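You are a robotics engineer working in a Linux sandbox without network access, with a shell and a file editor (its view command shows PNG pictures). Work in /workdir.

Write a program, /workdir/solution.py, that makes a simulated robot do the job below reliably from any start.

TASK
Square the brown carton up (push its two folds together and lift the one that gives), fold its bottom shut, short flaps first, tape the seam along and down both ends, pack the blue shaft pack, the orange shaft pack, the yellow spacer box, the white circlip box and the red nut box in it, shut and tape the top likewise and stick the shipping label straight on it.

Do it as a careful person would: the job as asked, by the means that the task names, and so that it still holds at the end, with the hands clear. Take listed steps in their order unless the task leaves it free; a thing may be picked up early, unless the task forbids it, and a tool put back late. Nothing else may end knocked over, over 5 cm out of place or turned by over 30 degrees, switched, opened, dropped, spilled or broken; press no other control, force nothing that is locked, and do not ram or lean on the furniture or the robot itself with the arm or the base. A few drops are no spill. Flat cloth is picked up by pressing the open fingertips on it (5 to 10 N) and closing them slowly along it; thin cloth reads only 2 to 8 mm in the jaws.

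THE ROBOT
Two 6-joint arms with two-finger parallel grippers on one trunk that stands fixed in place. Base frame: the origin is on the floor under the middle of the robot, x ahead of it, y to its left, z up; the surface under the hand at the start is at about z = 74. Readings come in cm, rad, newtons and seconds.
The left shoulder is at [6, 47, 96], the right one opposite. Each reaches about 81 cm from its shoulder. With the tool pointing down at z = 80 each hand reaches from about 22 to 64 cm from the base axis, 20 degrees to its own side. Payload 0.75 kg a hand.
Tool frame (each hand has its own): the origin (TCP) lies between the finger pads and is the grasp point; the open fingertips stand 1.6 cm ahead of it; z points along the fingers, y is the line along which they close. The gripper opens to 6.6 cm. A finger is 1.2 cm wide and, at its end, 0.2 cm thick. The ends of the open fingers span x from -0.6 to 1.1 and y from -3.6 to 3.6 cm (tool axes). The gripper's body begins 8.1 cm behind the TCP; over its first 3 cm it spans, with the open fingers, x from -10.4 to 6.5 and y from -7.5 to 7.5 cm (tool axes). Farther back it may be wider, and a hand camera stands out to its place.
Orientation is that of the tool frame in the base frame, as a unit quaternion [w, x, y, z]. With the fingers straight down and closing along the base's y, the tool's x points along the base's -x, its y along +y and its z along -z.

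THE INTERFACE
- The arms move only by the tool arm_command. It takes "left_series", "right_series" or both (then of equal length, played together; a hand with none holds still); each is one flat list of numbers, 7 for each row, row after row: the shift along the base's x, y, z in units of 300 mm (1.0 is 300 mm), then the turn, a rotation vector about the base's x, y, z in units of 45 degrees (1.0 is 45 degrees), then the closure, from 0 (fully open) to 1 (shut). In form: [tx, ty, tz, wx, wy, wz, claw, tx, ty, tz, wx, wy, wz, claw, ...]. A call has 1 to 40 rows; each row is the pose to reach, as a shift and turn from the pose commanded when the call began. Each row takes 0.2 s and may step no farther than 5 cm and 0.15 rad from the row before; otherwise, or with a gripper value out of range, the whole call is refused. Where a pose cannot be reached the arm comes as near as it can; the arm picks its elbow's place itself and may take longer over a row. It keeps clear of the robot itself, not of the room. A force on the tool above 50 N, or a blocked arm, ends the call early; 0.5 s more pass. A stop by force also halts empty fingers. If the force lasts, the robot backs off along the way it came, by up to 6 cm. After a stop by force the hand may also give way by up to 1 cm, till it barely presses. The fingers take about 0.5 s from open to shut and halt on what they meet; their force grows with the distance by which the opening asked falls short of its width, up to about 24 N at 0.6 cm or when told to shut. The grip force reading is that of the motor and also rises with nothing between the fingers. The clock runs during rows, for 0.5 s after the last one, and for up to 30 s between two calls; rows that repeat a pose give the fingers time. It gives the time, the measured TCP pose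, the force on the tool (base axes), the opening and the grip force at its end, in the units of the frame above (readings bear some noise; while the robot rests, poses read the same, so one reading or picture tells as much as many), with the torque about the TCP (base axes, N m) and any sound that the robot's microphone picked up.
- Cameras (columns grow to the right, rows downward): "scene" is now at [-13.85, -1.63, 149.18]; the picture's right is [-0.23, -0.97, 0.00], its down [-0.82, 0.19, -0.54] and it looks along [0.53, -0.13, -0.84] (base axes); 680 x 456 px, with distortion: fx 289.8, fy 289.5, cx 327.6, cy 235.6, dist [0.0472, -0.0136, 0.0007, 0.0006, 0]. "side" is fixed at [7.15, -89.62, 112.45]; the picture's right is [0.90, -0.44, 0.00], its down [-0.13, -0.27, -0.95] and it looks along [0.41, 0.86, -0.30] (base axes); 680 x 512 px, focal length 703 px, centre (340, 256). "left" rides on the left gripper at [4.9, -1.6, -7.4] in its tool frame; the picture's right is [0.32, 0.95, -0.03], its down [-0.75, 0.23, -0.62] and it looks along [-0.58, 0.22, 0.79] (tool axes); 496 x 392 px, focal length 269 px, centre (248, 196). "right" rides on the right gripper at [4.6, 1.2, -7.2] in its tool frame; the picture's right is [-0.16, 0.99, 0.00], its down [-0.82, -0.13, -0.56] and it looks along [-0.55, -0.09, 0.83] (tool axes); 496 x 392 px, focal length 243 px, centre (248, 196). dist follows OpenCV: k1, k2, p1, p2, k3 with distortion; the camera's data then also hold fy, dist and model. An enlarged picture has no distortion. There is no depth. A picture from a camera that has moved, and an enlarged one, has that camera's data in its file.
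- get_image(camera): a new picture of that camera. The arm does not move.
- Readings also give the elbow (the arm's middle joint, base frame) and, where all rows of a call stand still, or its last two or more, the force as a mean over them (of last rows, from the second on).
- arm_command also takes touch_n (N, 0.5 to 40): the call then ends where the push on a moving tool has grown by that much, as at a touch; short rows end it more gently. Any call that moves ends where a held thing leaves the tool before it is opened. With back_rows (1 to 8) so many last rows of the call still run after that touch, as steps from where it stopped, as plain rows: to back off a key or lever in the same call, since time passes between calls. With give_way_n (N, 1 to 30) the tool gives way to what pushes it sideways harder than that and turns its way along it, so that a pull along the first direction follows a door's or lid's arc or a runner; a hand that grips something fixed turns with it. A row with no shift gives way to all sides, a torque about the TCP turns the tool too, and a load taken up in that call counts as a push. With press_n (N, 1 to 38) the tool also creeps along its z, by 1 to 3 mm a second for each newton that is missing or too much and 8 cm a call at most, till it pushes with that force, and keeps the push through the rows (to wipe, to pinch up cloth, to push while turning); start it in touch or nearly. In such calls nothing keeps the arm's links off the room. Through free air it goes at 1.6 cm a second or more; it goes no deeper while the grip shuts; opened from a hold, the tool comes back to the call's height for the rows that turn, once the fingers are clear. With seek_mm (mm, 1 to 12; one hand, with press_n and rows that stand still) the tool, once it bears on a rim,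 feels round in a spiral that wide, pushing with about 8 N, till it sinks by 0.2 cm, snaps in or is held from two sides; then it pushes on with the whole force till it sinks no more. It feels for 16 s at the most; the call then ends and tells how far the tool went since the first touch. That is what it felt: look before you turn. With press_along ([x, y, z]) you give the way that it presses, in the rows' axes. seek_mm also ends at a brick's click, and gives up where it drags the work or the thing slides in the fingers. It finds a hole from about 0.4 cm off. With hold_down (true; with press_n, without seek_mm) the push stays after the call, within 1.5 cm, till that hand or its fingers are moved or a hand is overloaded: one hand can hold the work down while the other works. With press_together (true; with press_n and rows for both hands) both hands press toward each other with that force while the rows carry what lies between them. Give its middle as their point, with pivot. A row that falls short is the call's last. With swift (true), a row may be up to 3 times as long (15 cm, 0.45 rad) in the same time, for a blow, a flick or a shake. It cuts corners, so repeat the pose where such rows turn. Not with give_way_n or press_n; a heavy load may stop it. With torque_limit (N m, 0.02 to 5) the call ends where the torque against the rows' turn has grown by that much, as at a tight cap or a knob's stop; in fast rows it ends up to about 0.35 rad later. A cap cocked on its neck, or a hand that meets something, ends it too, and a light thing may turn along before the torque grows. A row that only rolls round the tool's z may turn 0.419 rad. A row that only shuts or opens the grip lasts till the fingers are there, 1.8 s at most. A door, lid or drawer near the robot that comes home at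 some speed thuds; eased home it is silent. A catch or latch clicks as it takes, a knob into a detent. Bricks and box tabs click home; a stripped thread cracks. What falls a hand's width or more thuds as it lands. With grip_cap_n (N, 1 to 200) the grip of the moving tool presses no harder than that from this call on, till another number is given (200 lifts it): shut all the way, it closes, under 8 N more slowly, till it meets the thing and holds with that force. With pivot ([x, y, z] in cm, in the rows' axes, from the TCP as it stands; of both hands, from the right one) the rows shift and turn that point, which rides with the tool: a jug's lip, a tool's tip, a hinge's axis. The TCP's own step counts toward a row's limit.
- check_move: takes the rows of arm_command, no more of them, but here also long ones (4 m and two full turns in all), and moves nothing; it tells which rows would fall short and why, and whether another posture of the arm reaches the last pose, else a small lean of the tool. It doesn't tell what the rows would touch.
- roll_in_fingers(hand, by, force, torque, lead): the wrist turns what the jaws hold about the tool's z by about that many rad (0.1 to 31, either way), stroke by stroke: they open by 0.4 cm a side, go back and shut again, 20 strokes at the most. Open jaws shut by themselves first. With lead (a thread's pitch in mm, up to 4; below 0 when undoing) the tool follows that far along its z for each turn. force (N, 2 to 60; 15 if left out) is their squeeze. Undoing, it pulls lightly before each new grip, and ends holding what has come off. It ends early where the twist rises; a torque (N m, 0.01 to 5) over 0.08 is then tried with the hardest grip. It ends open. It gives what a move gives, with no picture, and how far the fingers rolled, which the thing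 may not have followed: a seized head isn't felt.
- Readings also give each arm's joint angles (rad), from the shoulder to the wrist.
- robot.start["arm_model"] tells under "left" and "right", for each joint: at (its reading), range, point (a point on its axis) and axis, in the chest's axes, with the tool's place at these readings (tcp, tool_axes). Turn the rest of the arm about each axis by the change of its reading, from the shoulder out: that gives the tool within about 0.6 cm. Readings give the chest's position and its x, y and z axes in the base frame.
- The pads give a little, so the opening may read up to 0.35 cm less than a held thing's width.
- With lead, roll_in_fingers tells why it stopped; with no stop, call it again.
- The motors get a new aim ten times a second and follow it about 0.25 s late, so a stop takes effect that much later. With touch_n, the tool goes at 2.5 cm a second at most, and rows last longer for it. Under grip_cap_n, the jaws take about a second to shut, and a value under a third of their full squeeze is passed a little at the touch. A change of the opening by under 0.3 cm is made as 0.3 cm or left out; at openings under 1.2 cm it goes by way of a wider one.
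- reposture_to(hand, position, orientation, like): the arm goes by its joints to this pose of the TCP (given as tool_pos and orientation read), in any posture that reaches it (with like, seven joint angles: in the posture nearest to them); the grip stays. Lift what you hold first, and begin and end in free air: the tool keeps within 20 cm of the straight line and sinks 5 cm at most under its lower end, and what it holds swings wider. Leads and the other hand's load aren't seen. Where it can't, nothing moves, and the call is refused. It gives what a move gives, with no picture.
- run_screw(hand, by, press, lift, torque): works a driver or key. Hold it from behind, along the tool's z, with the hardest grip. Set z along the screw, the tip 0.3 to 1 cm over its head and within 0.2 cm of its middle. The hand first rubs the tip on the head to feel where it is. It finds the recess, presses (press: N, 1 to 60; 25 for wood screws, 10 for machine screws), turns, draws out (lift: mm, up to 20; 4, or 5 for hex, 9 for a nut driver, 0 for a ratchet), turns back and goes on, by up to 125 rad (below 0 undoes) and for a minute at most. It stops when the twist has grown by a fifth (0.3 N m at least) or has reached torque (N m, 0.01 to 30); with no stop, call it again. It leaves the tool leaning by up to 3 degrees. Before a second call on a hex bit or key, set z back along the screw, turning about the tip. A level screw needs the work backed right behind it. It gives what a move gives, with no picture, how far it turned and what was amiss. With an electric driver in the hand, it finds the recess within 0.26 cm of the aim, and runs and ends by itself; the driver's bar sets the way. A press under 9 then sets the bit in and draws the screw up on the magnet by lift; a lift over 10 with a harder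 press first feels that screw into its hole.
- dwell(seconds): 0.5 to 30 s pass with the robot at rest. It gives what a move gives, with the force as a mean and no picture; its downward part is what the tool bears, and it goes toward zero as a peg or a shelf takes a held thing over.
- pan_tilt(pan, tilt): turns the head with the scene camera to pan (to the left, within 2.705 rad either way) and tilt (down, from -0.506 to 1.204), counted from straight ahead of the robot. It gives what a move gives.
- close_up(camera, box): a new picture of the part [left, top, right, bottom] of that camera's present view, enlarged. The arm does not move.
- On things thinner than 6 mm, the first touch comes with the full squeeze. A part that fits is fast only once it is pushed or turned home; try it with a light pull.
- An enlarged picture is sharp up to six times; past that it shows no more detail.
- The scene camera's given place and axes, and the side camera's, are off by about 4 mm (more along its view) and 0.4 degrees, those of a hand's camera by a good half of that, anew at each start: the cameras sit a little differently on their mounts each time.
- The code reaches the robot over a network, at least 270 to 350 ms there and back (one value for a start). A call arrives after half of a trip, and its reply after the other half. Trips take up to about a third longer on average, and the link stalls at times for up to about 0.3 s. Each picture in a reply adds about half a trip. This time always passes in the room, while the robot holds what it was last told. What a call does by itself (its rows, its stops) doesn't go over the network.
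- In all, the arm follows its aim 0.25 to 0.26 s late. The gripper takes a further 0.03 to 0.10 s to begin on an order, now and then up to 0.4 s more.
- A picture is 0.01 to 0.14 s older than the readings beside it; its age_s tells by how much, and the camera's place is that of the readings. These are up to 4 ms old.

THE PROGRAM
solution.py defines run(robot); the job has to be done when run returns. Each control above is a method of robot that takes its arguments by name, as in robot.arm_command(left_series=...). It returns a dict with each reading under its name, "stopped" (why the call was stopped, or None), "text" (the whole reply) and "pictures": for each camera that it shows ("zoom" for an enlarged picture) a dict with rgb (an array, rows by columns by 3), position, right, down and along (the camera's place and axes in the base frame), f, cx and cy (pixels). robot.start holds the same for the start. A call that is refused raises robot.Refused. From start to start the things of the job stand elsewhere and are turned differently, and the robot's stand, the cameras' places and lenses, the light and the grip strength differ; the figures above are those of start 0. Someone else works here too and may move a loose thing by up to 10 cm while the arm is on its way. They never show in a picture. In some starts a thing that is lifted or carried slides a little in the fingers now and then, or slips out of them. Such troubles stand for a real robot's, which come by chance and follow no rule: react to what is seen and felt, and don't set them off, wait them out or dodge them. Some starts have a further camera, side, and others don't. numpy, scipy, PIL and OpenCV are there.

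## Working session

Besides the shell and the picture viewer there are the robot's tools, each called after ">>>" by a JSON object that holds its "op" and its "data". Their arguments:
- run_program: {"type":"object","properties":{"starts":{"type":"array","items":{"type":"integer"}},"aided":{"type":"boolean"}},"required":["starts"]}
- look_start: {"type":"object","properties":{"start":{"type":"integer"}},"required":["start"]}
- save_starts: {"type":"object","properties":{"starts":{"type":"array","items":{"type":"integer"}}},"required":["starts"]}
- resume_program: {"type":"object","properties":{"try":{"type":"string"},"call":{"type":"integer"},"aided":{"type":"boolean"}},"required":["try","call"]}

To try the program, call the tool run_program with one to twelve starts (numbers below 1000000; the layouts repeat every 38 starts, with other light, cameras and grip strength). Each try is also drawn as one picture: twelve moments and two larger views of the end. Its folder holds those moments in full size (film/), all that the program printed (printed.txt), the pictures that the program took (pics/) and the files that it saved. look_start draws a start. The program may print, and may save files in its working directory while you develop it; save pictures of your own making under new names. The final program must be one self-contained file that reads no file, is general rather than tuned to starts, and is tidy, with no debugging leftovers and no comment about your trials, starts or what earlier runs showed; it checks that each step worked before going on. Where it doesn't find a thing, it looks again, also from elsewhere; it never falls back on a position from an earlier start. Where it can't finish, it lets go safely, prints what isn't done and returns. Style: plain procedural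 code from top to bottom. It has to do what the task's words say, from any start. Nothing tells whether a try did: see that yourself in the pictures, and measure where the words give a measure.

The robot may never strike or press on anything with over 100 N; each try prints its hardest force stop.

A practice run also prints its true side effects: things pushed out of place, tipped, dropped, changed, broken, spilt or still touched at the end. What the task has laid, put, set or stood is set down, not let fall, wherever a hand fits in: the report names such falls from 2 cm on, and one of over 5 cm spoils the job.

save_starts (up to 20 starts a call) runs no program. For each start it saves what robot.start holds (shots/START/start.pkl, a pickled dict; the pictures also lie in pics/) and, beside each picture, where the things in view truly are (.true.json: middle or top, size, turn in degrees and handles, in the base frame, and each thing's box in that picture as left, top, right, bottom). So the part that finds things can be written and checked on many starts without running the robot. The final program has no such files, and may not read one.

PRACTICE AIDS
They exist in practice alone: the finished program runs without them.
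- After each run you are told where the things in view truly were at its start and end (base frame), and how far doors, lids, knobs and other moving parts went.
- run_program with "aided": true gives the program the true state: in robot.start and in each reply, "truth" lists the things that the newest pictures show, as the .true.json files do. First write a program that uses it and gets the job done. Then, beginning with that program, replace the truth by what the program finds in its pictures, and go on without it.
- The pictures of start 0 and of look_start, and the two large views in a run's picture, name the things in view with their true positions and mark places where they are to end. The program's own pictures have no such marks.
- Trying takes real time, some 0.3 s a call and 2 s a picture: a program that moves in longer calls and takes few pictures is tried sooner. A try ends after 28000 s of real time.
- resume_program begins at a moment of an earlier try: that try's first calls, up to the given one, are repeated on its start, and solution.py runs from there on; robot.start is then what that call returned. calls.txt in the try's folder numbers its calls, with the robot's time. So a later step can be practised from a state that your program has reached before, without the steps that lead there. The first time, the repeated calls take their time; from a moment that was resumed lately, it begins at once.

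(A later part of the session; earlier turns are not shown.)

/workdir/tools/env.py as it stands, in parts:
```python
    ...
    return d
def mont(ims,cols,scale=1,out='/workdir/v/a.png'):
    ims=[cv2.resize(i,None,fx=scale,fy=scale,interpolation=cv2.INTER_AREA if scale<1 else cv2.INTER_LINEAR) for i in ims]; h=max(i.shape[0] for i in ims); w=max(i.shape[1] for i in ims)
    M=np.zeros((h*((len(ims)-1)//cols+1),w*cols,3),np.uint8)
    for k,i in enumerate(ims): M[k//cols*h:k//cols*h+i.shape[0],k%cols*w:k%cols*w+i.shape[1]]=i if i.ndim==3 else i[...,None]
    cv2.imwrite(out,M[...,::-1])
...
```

```bash
cd /workdir && for s in 3 5 7 10 15 19; do echo == $s; grep -E -A3 "rolled r" runs/095_start$s/log.txt | grep -E " carton \(|stopped|closed l" | cut -c1-150;  grep -E "astride carton|out carton|held l" runs/095_start$s/log.txt | cut -c1-120 | head -6; done
```

```text
== 3
246  carton (30.60 -22.30 88.20) -51.00 90  {backB:38.3 backwall:92.4 frontB:40.9 leftB:94.0 leftwall:87.6 rightB:93.9 rightwall:87.6}
247 closed l p [34.43 -8.5  94.3 ] dp [-0.11 -0.28  0.11] dR [-0.6  0.4  0.5] F [ 9.3 -6.7 11.9] w 2.69
297  carton (31.40 -22.90 88.20) -46.00 90  {backB:34.0 backwall:92.4 frontB:38.0 leftB:94.6 leftwall:87.6 rightB:95.0 rightwall:87.6}
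298 closed l p [35.06 -7.94 94.61] dp [ 0.19 -0.22  0.42] dR [-1.1  0.4  0.8] F [10.9 -7.4 14.2] w 3.16
680  carton (43.90 -11.90 80.50) -51.00 91  {backT:39.6 frontT:37.5 leftT:93.9 rightT:94.2}
681 closed l p [34.78 -8.11 86.45] dp [-0.11 -0.29  0.06] dR [-0.6 -0.   0.2] F [ 11.2 -12.5  11.1] w 2.35
254 astride carton (31.20 -23.10 88.20) -47.00 90  {backB:56.7 frontB:69.0 leftB:88.3 rightB:93.1}
257 out carton (31.20 -23.80 88.20) -45.00 90  {backB:53.8 frontB:63.0 leftB:88.1 rightB:88.1}
259 held l p [29.21 -9.4  93.2 ] dp [-0.47 -0.15 -0.63] dR [-0.   0.4 -0.3] F [-1.9 -0.8 12.1] w 5.03
305 astride carton (31.80 -22.70 88.20) -46.00 90  {backB:60.2 frontB:58.2 rightB:92.5}
308 out carton (32.40 -23.10 88.20) -44.00 90  {backB:61.0 frontB:56.7 leftB:87.9 rightB:88.1}
310 held l p [29.46 -9.64 93.95] dp [-0.31 -0.41  0.11] dR [-0.4 -0.5 -1.1] F [ 0.2 -3.3 14.8] w 4.9
== 5
245  carton (31.00 -22.30 86.40) -52.00 90  {backB:37.9 frontB:41.2 leftB:93.7 rightB:93.8}
246 closed l p [34.91 -8.53 92.35] dp [-0.2  -0.38  0.18] dR [-0.7 -0.1  0.1] F [10.3 -7.3 13. ] w 2.43
253 astride carton (31.30 -22.50 86.40) -52.00 90  {backB:58.4 frontB:69.6 leftB:88.4 rightB:92.6}
256 out carton (31.20 -23.20 86.30) -50.00 90  {backB:55.8 frontB:62.7 leftB:87.8 rightB:88.2}
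258 held l p [30.77 -8.98 92.25] dp [-0.44 -0.43  0.44] dR [-0.5 -0.7 -1.3] F [-1.6 -1.6 14.1] w 4.86
343 held l p [30.37 -9.42 91.93] dp [-0.4  -0.28  0.13] dR [-0.3 -0.2 -0.7] F [-4.   2.4 17.7] w 4.97
439 held l p [30.56 -9.45 91.95] dp [-0.49 -0.2   0.15] dR [-0.  -0.3 -1.1] F [-6.2  6.7 17.8] w 5.02
523 held l p [30.57 -9.7  91.97] dp [-0.66 -0.23  0.16] dR [-0.1 -0.2 -0.7] F [-5.5  9.3 15.7] w 5.02
== 7
234  carton (30.00 -21.90 88.20) -52.00 90  {backB:39.3 backwall:92.4 frontB:42.7 leftB:94.9 leftwall:87.6 rightB:95.8 rightwall:87.6}
235 ! (stopped in row 10 (right hand): the held thing left the tool; the commanded pose is now the measured one)
236 closed l p [34.87 -7.8  94.01] dp [-0.02 -0.16  0.09] dR [-0.3 -0.1 -0.2] F [ 8.4 -6.7 13.8] w 2.27
545  carton (43.60 -12.10 80.30) -52.00 90  {backT:41.2 frontT:36.4 leftT:94.1 rightT:94.0}
546 ! (stopped in row 11 (left hand): the held thing left the tool; the commanded pose is now the measured one)
547 closed l p [34.61 -7.91 85.91] dp [-0.23 -0.14 -0.21] dR [-0.1  0.6  0.1] F [  9.1 -11.7   1.9] w 2.06
244 astride carton (30.20 -21.80 88.20) -53.00 90  {backB:56.8 frontB:73.2 rightB:93.1}
247 out carton (30.70 -23.60 88.20) -49.00 90  {backB:50.6 frontB:67.4 leftB:88.0}
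249 held l p [30.74 -8.14 93.73] dp [-0.05 -0.22  0.16] dR [-0.3 -0.7 -0.7] F [ 0.3  0.9 16.5] w 4.97
555 astride carton (43.70 -12.10 80.30) -52.00 90  {backT:70.8 frontT:59.7 rightT:93.5}
558 out carton (43.70 -12.10 80.30) -52.00 90  {backT:59.6 frontT:59.8 leftT:88.3 rightT:88.3}
560 held l p [30.53 -8.49 85.89] dp [-0.3  -0.27  0.12] dR [-0.5 -0.2 -0.7] F [ 0.9 -2.2 12.5] w 4.98
== 10
324  carton (30.20 -21.00 87.50) -52.00 90  {backB:38.1 backwall:92.0 frontB:39.6 leftB:94.0 leftwall:88.0 rightB:93.9 rightwall:88.0}
325 closed l p [34.07 -7.65 93.59] dp [-0.44 -0.49 -0.09] dR [-0.6  0.4  0. ] F [ 11.7 -13.2  11.6] w 2.59
594  carton (43.90 -11.90 79.60) -51.00 90  {backT:37.3 frontT:38.5 leftT:94.5 rightT:94.1}
595 ! (stopped in row 11 (left hand): the held thing left the tool; the commanded pose is now the measured one)
596 closed l p [34.35 -8.12 85.43] dp [-0.36 -0.27 -0.46] dR [-0.1  0.7  0.2] F [ 12.3 -19.2  -3.2] w 2.12
332 astride carton (30.80 -21.80 87.50) -53.00 90  {backB:56.1 backwall:87.7 frontB:69.6 leftwall:92.3 rightB:92.7}
335 out carton (30.40 -22.60 87.50) -51.00 90  {backB:52.9 backwall:88.4 frontB:61.9 leftwall:91.6}
337 held l p [30.39 -8.   93.49] dp [-0.07 -0.23  0.17] dR [-0.5 -0.6 -0.5] F [ 2.4 -4.1 15. ] w 5.0
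604 astride carton (44.00 -11.90 79.60) -51.00 90  {backT:69.8 frontT:57.9 rightT:93.2}
607 out carton (44.00 -12.00 79.60) -51.00 90  {backT:58.1 frontT:58.0}
609 held l p [30.43 -8.57 85.53] dp [-0.28 -0.28  0.  ] dR [-0.3 -0.2 -0.8] F [ 2.1 -5.6 11.9] w 5.02
== 15
355  carton (31.70 -22.60 88.30) -49.00 90  {backB:40.0 backwall:92.4 frontB:39.8 leftB:93.9 leftwall:87.6 rightB:93.5 rightwall:87.6}
356 ! (stopped in row 11 (right hand): the held thing left the tool; the commanded pose is now the measured one)
357 closed l p [34.85 -8.77 94.26] dp [-0.24 -0.18  0.  ] dR [-0.2  0.4 -0.1] F [  8.9 -13.5   6.2] w 2.48
460  carton (32.20 -23.00 88.30) -45.00 90  {backB:34.7 backwall:92.4 frontB:37.2 leftB:94.5 leftwall:87.6 rightB:94.2 rightwall:87.6}
461 closed l p [35.95 -8.25 94.59] dp [ 0.44 -0.15  0.33] dR [-1.1  0.3  1. ] F [ 9.6 -4.8 16.2] w 3.19
365 astride carton (32.20 -22.60 88.30) -48.00 90  {backB:58.5 frontB:71.2 rightB:93.1}
368 out carton (32.30 -23.20 88.30) -47.00 90  {backB:57.1 frontB:62.3 leftB:88.2 rightB:87.9}
370 held l p [30.74 -9.11 93.83] dp [-0.23 -0.05 -0.07] dR [ 0.5 -1.  -1.3] F [-2.   2.9 14.9] w 4.96
468 astride carton (32.60 -22.70 88.30) -45.00 90  {backB:58.8 backwall:91.7 frontB:58.7 leftwall:88.3 rightB:92.7 right
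471 out carton (33.20 -23.10 88.30) -43.00 90  {backB:59.0 frontB:57.6}
473 held l p [30.25 -9.82 95.1 ] dp [-0.23 -0.29  1.2 ] dR [-1.1 -0.9 -1.1] F [-0.6  1.5 17.8] w 4.96
== 19
303  carton (30.60 -21.80 88.10) -52.00 90  {backB:38.4 backwall:92.4 frontB:40.5 leftB:93.7 leftwall:87.6 rightB:93.8 rightwall:87.6}
304 closed l p [34.22 -8.15 94.15] dp [-0.17 -0.44  0.13] dR [-0.7  0.1 -0. ] F [ 9.4 -7.3 15.9] w 2.36
311 astride carton (30.90 -22.00 88.10) -52.00 90  {backB:58.6 frontB:71.2 rightB:93.0}
314 out carton (30.70 -23.00 88.10) -50.00 90  {backB:56.1 frontB:66.8 rightB:88.1}
316 held l p [30.14 -8.42 94.15] dp [-0.1  -0.36  0.48] dR [-0.7 -0.7 -0.9] F [ 0.4 -2.7 16.9] w 4.88
```

```bash
cd /workdir && ls runs/095_start1/pics | grep -E "^2(2[6-9]|3)" | grep png | tr '\n' ' '; ls runs/095_start3/pics | grep -E "^2(5[4-9]|6[0-3])" | grep png | tr '\n' ' '; cat > tools/pv.py <<'EOF'
# pv.py cols scale run:call ... : raw pictures from pics/ (scene pictures are cropped to the table)
import sys,glob,cv2,numpy as np
cols,sc=int(sys.argv[1]),float(sys.argv[2]); ims=[]; r=None
for a in sys.argv[3:]:
    if ':' in a: r,a=a.split(':')
    f=glob.glob(f'/workdir/runs/{r}/pics/{int(a):03d}_*.png')[0]; im=cv2.imread(f)
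    if 'scene' in f: im=im[130:330,160:460]
    im=cv2.resize(im,(int(680*sc),int(456*sc)),interpolation=cv2.INTER_CUBIC); cv2.putText(im,r[4:]+' '+a,(3,16),0,0.55,(0,255,255),2); ims.append(im)
ims+=[0*ims[0]]*(-len(ims)%cols)
cv2.imwrite('/workdir/v/a.png',np.vstack([np.hstack(ims[i:i+cols]) for i in range(0,len(ims),cols)]))
EOF
python3 tools/pv.py 3 0.7 095_start1:228 231 236 095_start3:254 257 261
```

```text
227_zoom.png 234_scene.png 238_zoom.png 257_scene.png 261_zoom.png Traceback (most recent call last):
  File "/workdir/tools/pv.py", line 6, in <module>
    f=glob.glob(f'/workdir/runs/{r}/pics/{int(a):03d}_*.png')[0]; im=cv2.imread(f)
      ~~~~~~~~~~~~~~~~~~~~~~~~~~~~~~~~~~~~~~~~~~~~~~~~~~~~~~~^^^
IndexError: list index out of range
```

View /workdir/v/a.png

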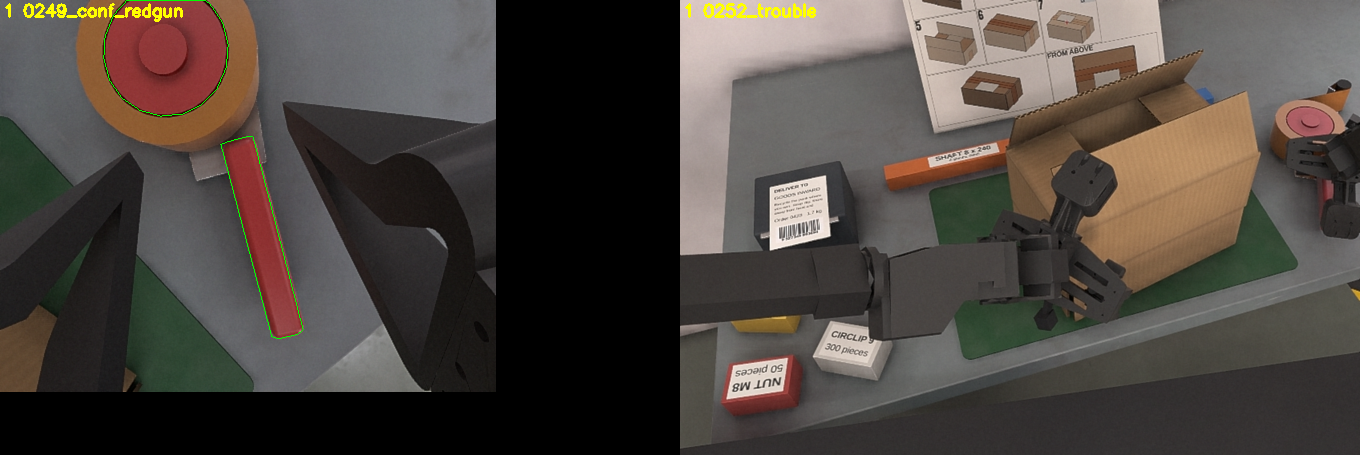

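```bash
cd /workdir; wc -l prog/*.py; cat tools/s.sh
```

```text
   568 prog/a_core.py
    54 prog/b_look.py
   122 prog/c_outline.py
   185 prog/d_things.py
    93 prog/dev.py
   184 prog/e_calibrate.py
   224 prog/f_square.py
    98 prog/g_carry.py
    95 prog/h_shut.py
   116 prog/i_take.py
   145 prog/j_tape.py
    48 prog/k_flip.py
   318 prog/l_pack.py
   108 prog/m_label.py
    62 prog/n_run.py
  2420 total
#!/bin/bash
# s.sh RUN : one-line stage summary and troubles
cd /workdir; for R in $(ls -d runs/$1_* | sort -V); do echo "== ${R#runs/} $(grep -E 'CKPT [a-zD]' $R/log.txt | grep -vE 'CKPT (trouble|end)' | tail -1 | cut -c1-70)"; grep -E "TROUBLE|CRASH|RECOVERY|OFF POST|thud|${G:-zzzz}" $R/log.txt | cut -c1-${W:-190}; done
```

```bash
cd /workdir; cat prog/a_core.py
```

```text
"""Squares a carton up, shuts and tapes its bottom, packs it, shuts and tapes its top, and labels it.

Lengths are in cm, forces in newtons and angles in degrees, but joint angles in rad.
A hand's pose is (point between the fingertips, tool axes as columns, opening).
A carton's axes are u (along it, toward the right arm), w (across it, away from the robot) and Z.
"""
import functools
import heapq
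import itertools
import re

import cv2
import numpy as np
from scipy.optimize import least_squares
from scipy.spatial import cKDTree
from scipy.spatial.transform import Rotation

X, Y, Z = np.eye(3)
FLAT = np.array([1.0, 1.0, 0.0])
CUBE = np.array(list(itertools.product((-1.0, 1.0), repeat=3)))
HANDS = ("left", "right")
OTHER = {"left": "right", "right": "left"}
SIDE = {"left": 1.0, "right": -1.0}

link = {}     # the robot and its latest readings
arms = {}     # for each hand: where it was sent, how it is calibrated and what it holds
world = {}    # what has been found out about the workplace
things = {}   # where each thing was last seen, as a block: (middle, axes, half sizes)
solids = {}   # what the arms keep clear of: name -> list of blocks


class Trouble(Exception):
    """A step did not work out."""


# ------------------------------------------------------------------ geometry

def unit(v):
    return np.asarray(v, float) / np.linalg.norm(v, axis=-1, keepdims=True)


def length(v):
    return np.linalg.norm(v, axis=-1)


def cos_sin(angle):
    return np.cos(np.radians(angle)), np.sin(np.radians(angle))


def matrix_of(rotation_vector):
    return Rotation.from_rotvec(rotation_vector).as_matrix()


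def vector_of(rotation_matrix):
    return Rotation.from_matrix(rotation_matrix).as_rotvec()


def turn(axis, angle):
    return matrix_of(unit(axis) * np.radians(angle))


def angle_between(a, b):
    """Angle in rad between two sets of axes."""
    return np.arccos(np.clip(((a * b).sum((-1, -2)) - 1) / 2, -1, 1))


def heading(yaw):
    return np.array([*cos_sin(yaw), 0.0])


def yaw_of(direction):
    return np.degrees(np.arctan2(direction[1], direction[0]))


def corners_of(middle, axes, half):
    return middle + CUBE * half @ axes.T


def in_frame(frame, tip, fingers, opening):
    """A pose that is given in the own frame of a thing."""
    return frame[0] + frame[1] @ tip, frame[1] @ fingers, opening


def lean(toward, angle):
    """Straight down, swung toward a level direction."""
    c, s = cos_sin(angle)
    return s * unit(toward) - c * Z


def tool(z, x=None, y=None):
    """Tool axes with the fingers along z and with x or y as near as can be to the one given."""
    z = unit(z)
    x = unit(np.cross(y, z) if x is None else x - z * (z @ x))
    return np.column_stack([x, np.cross(z, x), z])


# ------------------------------------------------------------------ the arms' model

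UPPER_ARM, FOREARM, ELBOW_KINK = 30.59, 30.0, 0.196
TCP_TO_TIP = np.array([0.25, 0.0, 1.6])
WRIST_TO_TIP = TCP_TO_TIP + 19.97 * Z
FULL_OPENING = 6.6
JOINT_LOW = np.array([-3.054, -1.815, 0.58, -3.054, -1.832, -3.054])
JOINT_HIGH = np.array([3.054, 1.221, 3.0, 3.054, 2.199, 3.054])
JOINT_STIFFNESS = np.array([200.0, 250.0, 420.0, 110.0, 200.0, 20.0])
LOAD_FRICTION = np.array([0, 0.52, 0, 0, 0, 0])
AS_BUILT = np.zeros(11)   # a calibration: six joint offsets, the shoulder's shift and its tilt

# Balls (x, y, z from the fingertips, radius) that fill a finger and the rest of the hand.
FINGER_BALLS = np.array([[0, 0.2, -0.4, 0.45], [0, 0.6, -2.6, 1.0], [-0.2, 1.1, -5.2, 1.7], [-0.2, 1.2, -7.8, 2.2]])
HAND_BALLS = np.array([[x, y, -11.0, 1.35] for x in (-2.2, 1.8) for y in (-6.2, -2.1, 2.1, 6.2)]
                      + [[4.6, -1.2, -9.6, 1.6], [4.6, 1.2, -9.6, 1.6], [-9.3, 0, -13.2, 3.0], [-4.5, 0, -15.5, 3.0],
                         [0, 0, -14.5, 3.3], [0, 0, -18.0, 3.3], [0, 0, -21.6, 3.5]])
FOREARM_BALLS = np.array([[0.22, 5.0], [0.45, 3.5], [0.65, 3.0], [0.82, 3.0], [1.0, 4.0]])   # share of the way to the elbow, radius


def shoulder(hand):
    return np.array([6.0, 47.0 * SIDE[hand], 96.0])


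def joint_turn(axis, angles):
    i, j = (axis + 1) % 3, (axis + 2) % 3
    m = np.zeros(np.shape(angles) + (3, 3))
    m[..., axis, axis] = 1
    m[..., i, i] = m[..., j, j] = np.cos(angles)
    m[..., j, i] = np.sin(angles)
    m[..., i, j] = -m[..., j, i]
    return m


def arm_points(hand, joints, calibration=None):
    """Fingertip point, tool axes, wrist and elbow for one posture or for rows of postures."""
    cal = arms[hand]["calibration"] if calibration is None else calibration
    q = np.moveaxis(joints + cal[:6], -1, 0)
    waist = matrix_of([cal[9], cal[10], 0]) @ joint_turn(2, -SIDE[hand] * q[0])
    elbow = shoulder(hand) + cal[6:9] + (waist @ joint_turn(1, q[1] + ELBOW_KINK))[..., 2] * UPPER_ARM
    forearm = waist @ joint_turn(1, q[1] + q[2])
    wrist = elbow + forearm[..., 2] * FOREARM
    axes = forearm @ joint_turn(2, -SIDE[hand] * q[3]) @ joint_turn(1, q[4]) @ joint_turn(2, -SIDE[hand] * q[5])
    return wrist + axes @ WRIST_TO_TIP, axes, wrist, elbow


def postures_for(hand, tips, axes):
    """Both wrist postures for each of n poses (n, 2, 6); too far a pose gives a straight elbow."""
    cal, sign = arms[hand]["calibration"], -SIDE[hand]
    base = matrix_of([cal[9], cal[10], 0])
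    out = (tips - axes @ WRIST_TO_TIP - shoulder(hand) - cal[6:9]) @ base
    reach = np.clip(length(out), 1.0, UPPER_ARM + FOREARM - 1e-6)
    azimuth, slope = np.arctan2(out[:, 1], out[:, 0]), np.arctan2(length(out[:, :2]), out[:, 2])
    upper = slope - np.arccos((UPPER_ARM ** 2 + reach ** 2 - FOREARM ** 2) / (2 * UPPER_ARM * reach)) - ELBOW_KINK
    fore = slope + np.arccos((FOREARM ** 2 + reach ** 2 - UPPER_ARM ** 2) / (2 * FOREARM * reach))
    m = np.swapaxes(base @ joint_turn(2, azimuth) @ joint_turn(1, fore), 1, 2) @ axes
    both = [[sign * azimuth, upper, fore - upper, sign * np.arctan2(flip * m[:, 1, 2], flip * m[:, 0, 2]),
             flip * np.arccos(np.clip(m[:, 2, 2], -1, 1)), sign * np.arctan2(flip * m[:, 2, 1], -flip * m[:, 2, 0])]
            for flip in (1, -1)]
    return (np.moveaxis(np.array(both), -1, 0) - cal[:6] + np.pi) % (2 * np.pi) - np.pi


def joint_margin(joints):
    return np.minimum(joints - JOINT_LOW, JOINT_HIGH - joints).min(-1)


def point_rates(hand, joints, offset):
    """A point that rides on the tool, and how far it goes per rad of each joint (n, 3, 6)."""
    tips, axes = arm_points(hand, joints[:, None] + 1e-5 * np.eye(7, 6))[:2]
    points = tips + axes @ offset
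    return points[:, 6], np.swapaxes(points[:, :6] - points[:, 6:], 1, 2) / 1e-5


def arm_balls(hand, joints, opening, loaded=True):
    """Middles (n, k, 3) and radii (k) of balls that fill the hand, what it holds and the forearm."""
    tips, axes, wrist, elbow = arm_points(hand, joints)
    balls = np.vstack([FINGER_BALLS, FINGER_BALLS * [1, -1, 1, 1], HAND_BALLS] + [arms[hand]["load"]] * loaded)
    spread = np.outer(np.r_[[0.5] * 4, [-0.5] * 4, np.zeros(len(balls) - 8)], Y)
    on_hand = tips[:, None] + (balls[:, :3] + np.reshape(opening, (-1, 1, 1)) * spread) @ np.swapaxes(axes, 1, 2)
    on_forearm = wrist[:, None] + FOREARM_BALLS[:, :1] * (elbow - wrist)[:, None]
    return np.concatenate([on_hand, on_forearm], 1), np.r_[balls[:, 3], FOREARM_BALLS[:, 1]]


def gap_to(points, blocks):
    """How far each point is from the nearest of the blocks; below zero inside."""
    if not blocks:
        return np.full(np.shape(points)[:-1], np.inf)
    middles, axes, halves = (np.array(part, float) for part in zip(*blocks))
    beyond = np.abs(np.swapaxes(axes, 1, 2) @ (np.reshape(points, (-1, 3)).T - middles[..., None])) - halves[..., None]
    return (np.sqrt((np.maximum(beyond, 0) ** 2).sum(1)) + np.minimum(beyond.max(1), 0)).min(0).reshape(np.shape(points)[:-1])


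def all_but(*names):
    return [block for name in solids if name not in names for block in solids[name]]


def strength_to_spare(hand, tips, axes, weight):
    """How many kg cm more the shoulder could raise."""
    tips = tips - shoulder(hand)
    wrist = tips - axes @ WRIST_TO_TIP
    elbow_out = length(wrist * FLAT) / 2 - wrist[..., 2] * np.sqrt(np.abs((UPPER_ARM / length(wrist)) ** 2 - 0.25))
    return arms[hand]["strength"] - 0.83 * elbow_out - length((0.89 * wrist + (0.36 + 0.136 * weight) * tips) * FLAT)


def clearance(hand, joints, opening, ignore=()):
    """For each posture, the least gap between the arm and the table, the robot and all solids."""
    points, radii = arm_balls(hand, joints, opening)
    x, y, z = np.moveaxis(points, -1, 0)
    platform = np.hypot(np.maximum(x - 18, 0), np.maximum(z - 83.5, 0))
    turrets = np.hypot(np.maximum(np.hypot(x - 6, np.abs(y) - 47) - 8.7, 0), np.maximum(z - 98, 0))
    gaps = [platform - 1.2, turrets - 1.2, gap_to(points, all_but(*ignore))]
    if "table" not in ignore:
        gaps.append(z - world["table"])
    if OTHER[hand] not in ignore:
        other = arms[OTHER[hand]]
        others, other_radii = arm_balls(OTHER[hand], other["joints"][None], other["opening"])
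        squares = (points ** 2).sum(-1)[..., None] + (others[0] ** 2).sum(-1) - 2 * points @ others[0].T
        gaps.append((np.sqrt(np.abs(squares)) - other_radii).min(-1))
    return (np.min(gaps, 0) - radii).min(-1)


def strength_along(hand, joints):
    """The least strength that the shoulder has to spare wherever it rises on a way. Its friction helps it to hold and to lower far more."""
    rising = joints[1:][np.diff(joints[:, 1]) < -0.002]
    return strength_to_spare(hand, *arm_points(hand, rising)[:2], arms[hand]["weight"]).min(initial=99)


# ------------------------------------------------------------------ talking to the robot

def ask(control, **arguments):
    reply = getattr(link["robot"], control)(**arguments)
    dev_reply(control, reply)  # dev
    if "left_tool_pos" in reply:
        link["readings"] = {key: value for key, value in reply.items() if key.startswith(HANDS)}
    return reply


def reading(hand, name):
    return np.array(link["readings"][f"{hand}_{name}"], float)


def joints_now(hand):
    return np.delete(reading(hand, "joint angles"), 2)


def pose_now(hand):
    return arm_points(hand, joints_now(hand))[:2]


def pose_sent(hand):
    return (*arm_points(hand, arms[hand]["joints"])[:2], arms[hand]["opening"])


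def as_command(hand, joints):
    """The TCP pose that the robot has to be told in order to aim its motors at these joint angles."""
    tips, axes = arm_points(hand, joints, AS_BUILT)[:2]
    return tips - axes @ TCP_TO_TIP, axes


def joint_lag(hand, joints, way):
    """How far weight and friction leave each joint from its aim, by the way (-1 to 1) that it last turned."""
    levers = -point_rates(hand, np.atleast_2d(joints), -15 * Z)[1][:, 2].reshape(joints.shape)
    falling = [3.5, 4.2, 11.6, 5.7, 6.4, 3.3] + levers * [0, 0.86, 0.12, 1.3, 0.6, 0]
    rising = [-3.9, -9.3, -7.7, -4.4, -4.6, -4.3] + levers * [0, 0.27, 0.13, 1.2, 0.5, 0]
    return (falling * (1 - way) + rising * (1 + way)) / 2000


def restate_command(hand):
    """Makes the commanded pose known exactly, as it is not after a stop, and tells whether that worked."""
    arm = arms[hand]
    aim = arm["joints"] - joint_lag(hand, arm["joints"], arm["way"])
    point, axes = as_command(hand, aim)
    try:
        reply = ask("reposture_to", hand=hand, position=point.tolist(), like=np.insert(aim, 2, 0).tolist(),
                    orientation=np.roll(Rotation.from_matrix(axes).as_quat(), 1).tolist())
    except link["robot"].Refused:
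        return False
    arm.update(command=(point, axes), exact=True)
    if reply["stopped"]:
        take_stock(hand)
    return arm["exact"]


def take_stock(hand):
    """After a stop the arm is told to stay where it is."""
    joints, way = joints_now(hand), np.zeros(6)
    arms[hand].update(joints=joints, way=way, push=np.zeros(3), exact=False,
                      command=as_command(hand, joints - joint_lag(hand, joints, way)))


def between(rows, places):
    """Rows read off at fractional row numbers."""
    low = np.minimum(places.astype(int), len(rows) - 2)
    share = (places - low).reshape((-1,) + (1,) * (rows.ndim - 1))
    return rows[low] * (1 - share) + rows[low + 1] * share


def split_steps(sizes):
    """Fractional row numbers that cut each step into as many parts as its size asks for."""
    return np.concatenate([[0.0]] + [k + np.arange(1, n + 1) / n for k, n in enumerate(sizes.astype(int) + 1)])


def keep_point_straight(hand, joints, places):
    """In-between postures whose first three joints keep the hand's working point on its straight line."""
    offset = arms[hand]["working point"]
    wanted = between(point_rates(hand, joints, offset)[0], places)
    joints = between(joints, places)
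    for _ in range(5):
        points, rates = point_rates(hand, joints, offset)
        rates_t = np.swapaxes(rates[..., :3], 1, 2)
        joints[:, :3] += np.linalg.solve(rates_t @ rates[..., :3] + np.eye(3), rates_t @ (wanted - points)[..., None])[..., 0]
    return joints


def motor_rows(hand, joints, openings, push):
    """Rows of: motor aims, joints, ways of turning, push and opening."""
    arm = arms[hand]
    ways = [arm["way"]]
    for change in np.diff(joints, axis=0):
        ways.append(np.clip(ways[-1] + change / 0.003, -1, 1))
    pushes = np.linspace(arm["push"], arm["push"] if push is None else push, len(joints))
    torques = arm["weight"] * point_rates(hand, joints, arm["weight point"])[1][:, 2] * (1 - LOAD_FRICTION * ways)
    torques += np.einsum("ni,nij->nj", pushes, point_rates(hand, joints, arm["working point"])[1])
    bend = torques / 100 / JOINT_STIFFNESS
    return np.column_stack([joints - joint_lag(hand, joints, np.array(ways)) + bend, joints, ways, pushes, openings])


def follow(paths, push=None, **options):
    """Takes the arms along {hand: (rows of joints, openings)}, which begin where they stand.

    push is {hand: force}: what the hand is to exert by the end, and from then on.
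    """
    places = split_steps(np.max([np.abs(np.diff(joints, axis=0)).max(1) for joints, _ in paths.values()], 0) / 0.13)
    rows = {hand: motor_rows(hand, keep_point_straight(hand, joints, places), between(openings, places), (push or {}).get(hand))
            for hand, (joints, openings) in paths.items()}
    sizes = []
    for hand in paths:
        points, axes = as_command(hand, rows[hand][:, :6])
        points[0], axes[0] = arms[hand]["command"]
        sizes += [length(np.diff(points, axis=0)) / 4.6, angle_between(axes[1:], axes[:-1]) / 0.14]
    places = split_steps(np.max(sizes, 0))[1:]
    rows = {hand: between(rows[hand], places) for hand in paths}
    done = 0
    while done < len(places):
        commands = {hand: as_command(hand, rows[hand][done:done + 40, :6]) for hand in paths}
        near = np.all([angle_between(commands[hand][1], arms[hand]["command"][1]) < 2.9 for hand in paths], 0)
        count = len(near) if near.all() else int(near.argmin())
        series = {}
        for hand, (points, axes) in commands.items():
            point, start = arms[hand]["command"]
            closure = np.clip(1 - rows[hand][done:done + 40, 21] / FULL_OPENING, 0, 1)
            table = np.column_stack([(points - point) / 30, vector_of(axes @ start.T) / (np.pi / 4), closure])
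            series[f"{hand}_series"] = table[:count].ravel().tolist()
        reply = ask("arm_command", **series, **options)
        stop = reply["stopped"] or " ".join(re.findall(r"\w+ hand out of reach.*", reply["text"]))
        count = min([count] + [int(row) for row in re.findall(r"in row (\d+)", stop)])
        done += count
        for hand, (points, axes) in commands.items():
            row = rows[hand][done - 1]
            arms[hand].update(command=(points[count - 1], axes[count - 1]), joints=row[6:12], way=row[12:18], push=row[18:21], opening=row[21])
            dev_moved(hand, row, stop, options)  # dev
            if stop:
                take_stock(hand)
        if stop:
            return go_on_after(stop, {hand: rows[hand][done - 1:] for hand in paths}, options)


def go_on_after(stop, rows, options):
    """Takes up the remaining rows after a harmless stop: a flap has left the fingers, or the wrist hangs in its stretched posture."""
    if "from this posture" in stop:
        for hand in (hand for hand in rows if f"{hand} hand" in stop):
            arms[hand].update(joints=rows[hand][0, 6:12], way=rows[hand][0, 12:18])
            if abs(joints_now(hand)[4]) > 0.15 or not restate_command(hand):
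                raise Trouble(stop)
    elif "left the tool" not in stop or any(arms[hand]["holds"] and f"{hand} hand" in stop for hand in rows):
        raise Trouble(stop)
    rows = {hand: rest[min(1, len(rest) - 1):] for hand, rest in rows.items()}
    follow({hand: (np.vstack([arms[hand]["joints"], rest[:, 6:12]]), np.r_[arms[hand]["opening"], rest[:, 21]]) for hand, rest in rows.items()},
           {hand: rest[-1, 18:21] for hand, rest in rows.items()}, **options)


# ------------------------------------------------------------------ moving

def waypoints(routes, step=2.0, swing=7.0):
    """Cuts {hand: poses} into equally many short steps: {hand: (points, axes, openings)}."""
    counts = [max(max(length(poses[k + 1][0] - poses[k][0]) / step, np.degrees(angle_between(poses[k + 1][1], poses[k][1])) / swing)
                  for poses in routes.values()) for k in range(len(next(iter(routes.values()))) - 1)]
    places = split_steps(np.array(counts) * 0.999)
    low = np.minimum(places.astype(int), len(counts) - 1)
    cut = {}
    for hand, poses in routes.items():
        points, axes, openings = (np.array(part, float) for part in zip(*poses))
        turns = vector_of(axes[1:] @ np.swapaxes(axes[:-1], 1, 2))
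        cut[hand] = (between(points, places), matrix_of(turns[low] * (places - low)[:, None]) @ axes[low], between(openings, places))
    return cut


def joint_path(hand, points, axes, start=None, slack=6.0):
    """The smoothest rows of joints through the waypoints, or None.

    The wrist may change over to its other posture where that turns the tool off its course by less than slack.
    """
    options = postures_for(hand, points, axes)
    margins = joint_margin(options)
    unfit = np.where(margins < 0.015, np.inf, np.maximum(0.15 - margins, 0))
    if np.isinf(unfit[1:].min(1)).any():
        return None
    before, after = options[:-1, :, None], options[1:, None]
    halfway = arm_points(hand, (before + after) / 2)[1]
    off = np.degrees(angle_between(halfway, axes[:-1, None, None]) + angle_between(halfway, axes[1:, None, None])
                     - angle_between(axes[:-1], axes[1:])[:, None, None]) / 2
    steps = np.where(off > slack, np.inf, np.abs(after - before).sum(-1) + 0.2 * off)
    if start is None:
        total = unfit[0] + 0.2 * np.abs(options[0] - arms[hand]["joints"]).sum(-1)
    else:
        total = np.where(np.arange(2) == np.abs(options[0] - start).sum(-1).argmin(), 0.0, np.inf)
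    came_from = []
    for k in range(len(steps)):
        sums = total[:, None] + steps[k]
        came_from.append(sums.argmin(0))
        total = sums.min(0) + unfit[k + 1]
    if np.isinf(total.min()):
        return None
    choices = [total.argmin()]
    for origin in came_from[::-1]:
        choices.append(origin[choices[-1]])
    joints = options[np.arange(len(options)), choices[::-1]]
    if start is not None:
        joints[0] = start
    return joints


def room_along(hand, poses, ignore=(), slack=6.0):
    """The least gap that the arm would have, to things or to its joints' ends, on straight lines through the poses; -99 if it cannot follow them."""
    points, axes, openings = waypoints({hand: poses + poses[-1:]}, 3.0, 10.0)[hand]
    joints = joint_path(hand, points, axes, slack=slack)
    return -99.0 if joints is None else np.minimum(clearance(hand, joints, openings, ignore), 12 * joint_margin(joints) - 0.5).min()


def most_room(hand, options, route, ignore=(), enough=1.5):
    """The first of the options whose route(*option) leaves the arm enough room, or else the one that leaves most: (room, option)."""
    rooms = []
    for option in options:
        rooms.append((room_along(hand, route(*option), ignore), option))
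        if rooms[-1][0] >= enough:
            break
    return max(rooms, key=lambda pair: pair[0])


def roomiest(hand, options, route, ignore=()):
    room, option = most_room(hand, options, route, ignore)
    note("roomiest", hand, room, option)  # dev
    if room < -1:
        raise Trouble(f"the {hand} hand has no room")
    return option


def move(step=2.0, swing=7.0, hold=0, slack=6.0, push=None, options=None, **goals):
    """Straight moves of one hand or both through lists of poses, step cm and swing degrees to a row at most."""
    routes = {hand: [pose_sent(hand)] + poses for hand, poses in goals.items()}
    longest = max(map(len, routes.values())) + hold
    cut = waypoints({hand: poses + poses[-1:] * (longest - len(poses)) for hand, poses in routes.items()}, step, swing)
    paths = {hand: (joint_path(hand, points, axes, arms[hand]["joints"], slack), openings) for hand, (points, axes, openings) in cut.items()}
    for hand, (joints, _) in paths.items():
        if joints is None:
            dev_unreachable(hand, cut[hand])  # dev
            raise Trouble(f"the {hand} arm does not reach")
    follow(paths, push, **(options or {}))


def shifted(hand, shift, opening=None):
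    """The pose that a hand was sent to, shifted."""
    point, axes, present = pose_sent(hand)
    return point + shift, axes, present if opening is None else opening


def withdraw(hand, far):
    """Moves a hand up and out, by the way that leaves it most room."""
    back = -pose_sent(hand)[1][:, 2]
    ways = [unit(way) for way in (back + Z, Z, back + 0.2 * Z, Z + 0.5 * X, Z + unit(shoulder(hand) - pose_sent(hand)[0]))]
    way = max(ways, key=lambda way: sum(min(room_along(hand, [shifted(hand, gone * way)]), gone / 2) for gone in np.linspace(1, far, 4)))
    move(step=1, **{hand: [shifted(hand, far * way)]})


def set_jaws(opening, hands, squeeze=200):
    rows = 5 if squeeze < 24 else 3
    move(hold=rows, options={"grip_cap_n": squeeze}, **{hand: [shifted(hand, 0, opening)] for hand in hands})


def exert(**pushes):
    """Lets hands that touch something push on it with these forces."""
    move(hold=4, push=pushes, **{hand: [pose_sent(hand)] for hand in pushes})


def joint_line(corners):
    corners = np.array(corners)
    return between(corners, split_steps(np.abs(np.diff(corners, axis=0) * [1.5, 1.5, 1.2, 1, 1, 1]).max(1) / 0.12))


def raised(hand, joints, up, back):
    """A posture with the wrist higher and nearer to the shoulder, and the hand turned much as before."""
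    tip, axes, wrist, _ = arm_points(hand, joints)
    options = postures_for(hand, (tip + up * Z - back * unit((wrist - shoulder(hand)) * FLAT))[None], axes[None])[0]
    return np.clip(options[np.abs(options - joints).sum(1).argmin()], JOINT_LOW + 0.05, JOINT_HIGH - 0.05)


def travel_to_posture(hand, goal, opening):
    """Goes through free air to a posture, by way of one or two higher ones where something is in between."""
    arm = arms[hand]
    start, widest = arm["joints"], max(opening, arm["opening"])
    if np.allclose(start, goal, atol=1e-3) and opening == arm["opening"]:
        return
    ends = clearance(hand, np.array([start, goal]), widest)
    if not arm["exact"] and ends[0] > 2.5:
        restate_command(hand)
    chance = np.random.default_rng(0)
    candidates = [[start, goal]]
    for size in np.linspace(6, 30, 150):
        first, second = (raised(hand, end, *chance.uniform([0, -0.3], 1) * size) for end in (start, goal))
        middle = raised(hand, start + (goal - start) * chance.uniform(0, 1, 6), *chance.uniform([0, -0.5], 1) * size)
        candidates += [[start, middle, goal], [start, first, second, goal], [start, first, middle, second, goal]]
    candidates.sort(key=lambda corners: np.abs(np.diff(corners, axis=0)).max(1).sum())
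    for wanted in (3.0, 1.2):
        for corners in candidates:
            joints = joint_line(corners)
            rows = np.arange(len(joints))
            needed = np.minimum(wanted, np.minimum(ends[0] + 0.4 * rows, ends[1] + 0.4 * rows[::-1]) - 0.6)
            gaps = clearance(hand, joints, widest)
            if (gaps >= needed).all() and (not arm["weight"] or strength_along(hand, joints) > 3 * wanted - 9):
                strides = length(np.diff(arm_points(hand, joints)[0], axis=0))
                joints = between(joints, split_steps(strides / np.maximum(np.minimum(gaps[:-1], gaps[1:]) / 2, 1.5)))
                openings = np.interp(np.arange(len(joints)), [0, min(4, len(joints) - 1)], [arm["opening"], opening])
                follow({hand: (joints, openings)})
                if not arm["exact"] or np.abs(joints_now(hand) - goal).max() > 0.5:
                    restate_command(hand)
                return
    note("no way", hand, start, goal, ends)  # dev
    raise Trouble(f"the {hand} arm finds no free way")


def travel(hand, poses, slack=6.0):
    """Goes through free air to the first pose, in a posture from which the others can be followed."""
    points, axes, _ = waypoints({hand: poses + poses[-1:]}, 3.0, 10.0)[hand]
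    joints = joint_path(hand, points, axes, slack=slack)
    if joints is None:
        dev_unreachable(hand, (points, axes))  # dev
        raise Trouble(f"the {hand} arm does not reach")
    travel_to_posture(hand, joints[0], poses[0][2])


def park(hand):
    """Takes an arm out of the scene camera's view of the table."""
    travel_to_posture(hand, np.array([-0.25, -0.5, 1.75, 0.0, 1.3, 0.0]), arms[hand]["opening"])


def let_go_of_load(hand):
    arms[hand].update({"holds": None, "load": np.zeros((0, 4)), "working point": np.zeros(3), "weight point": np.zeros(3), "weight": 0.0})


def wake_up(robot):
    for table in (link, arms, world, things, solids):
        table.clear()
    link.update(robot=robot, readings={key: value for key, value in robot.start.items() if key.startswith(HANDS)})
    world.update({"table": 74.0, "table felt": False, "camera": np.zeros(6), "casts": {}, "packed": {}, "corner angle": 2.0,
                  "upper flaps": OPEN, "lower flaps": OPEN})
    for hand in HANDS:
        arms[hand] = {"calibration": AS_BUILT, "opening": FULL_OPENING, "strength": 126.0}
        let_go_of_load(hand)
        take_stock(hand)
        restate_command(hand)
    for hand in HANDS:
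        park(hand)
```

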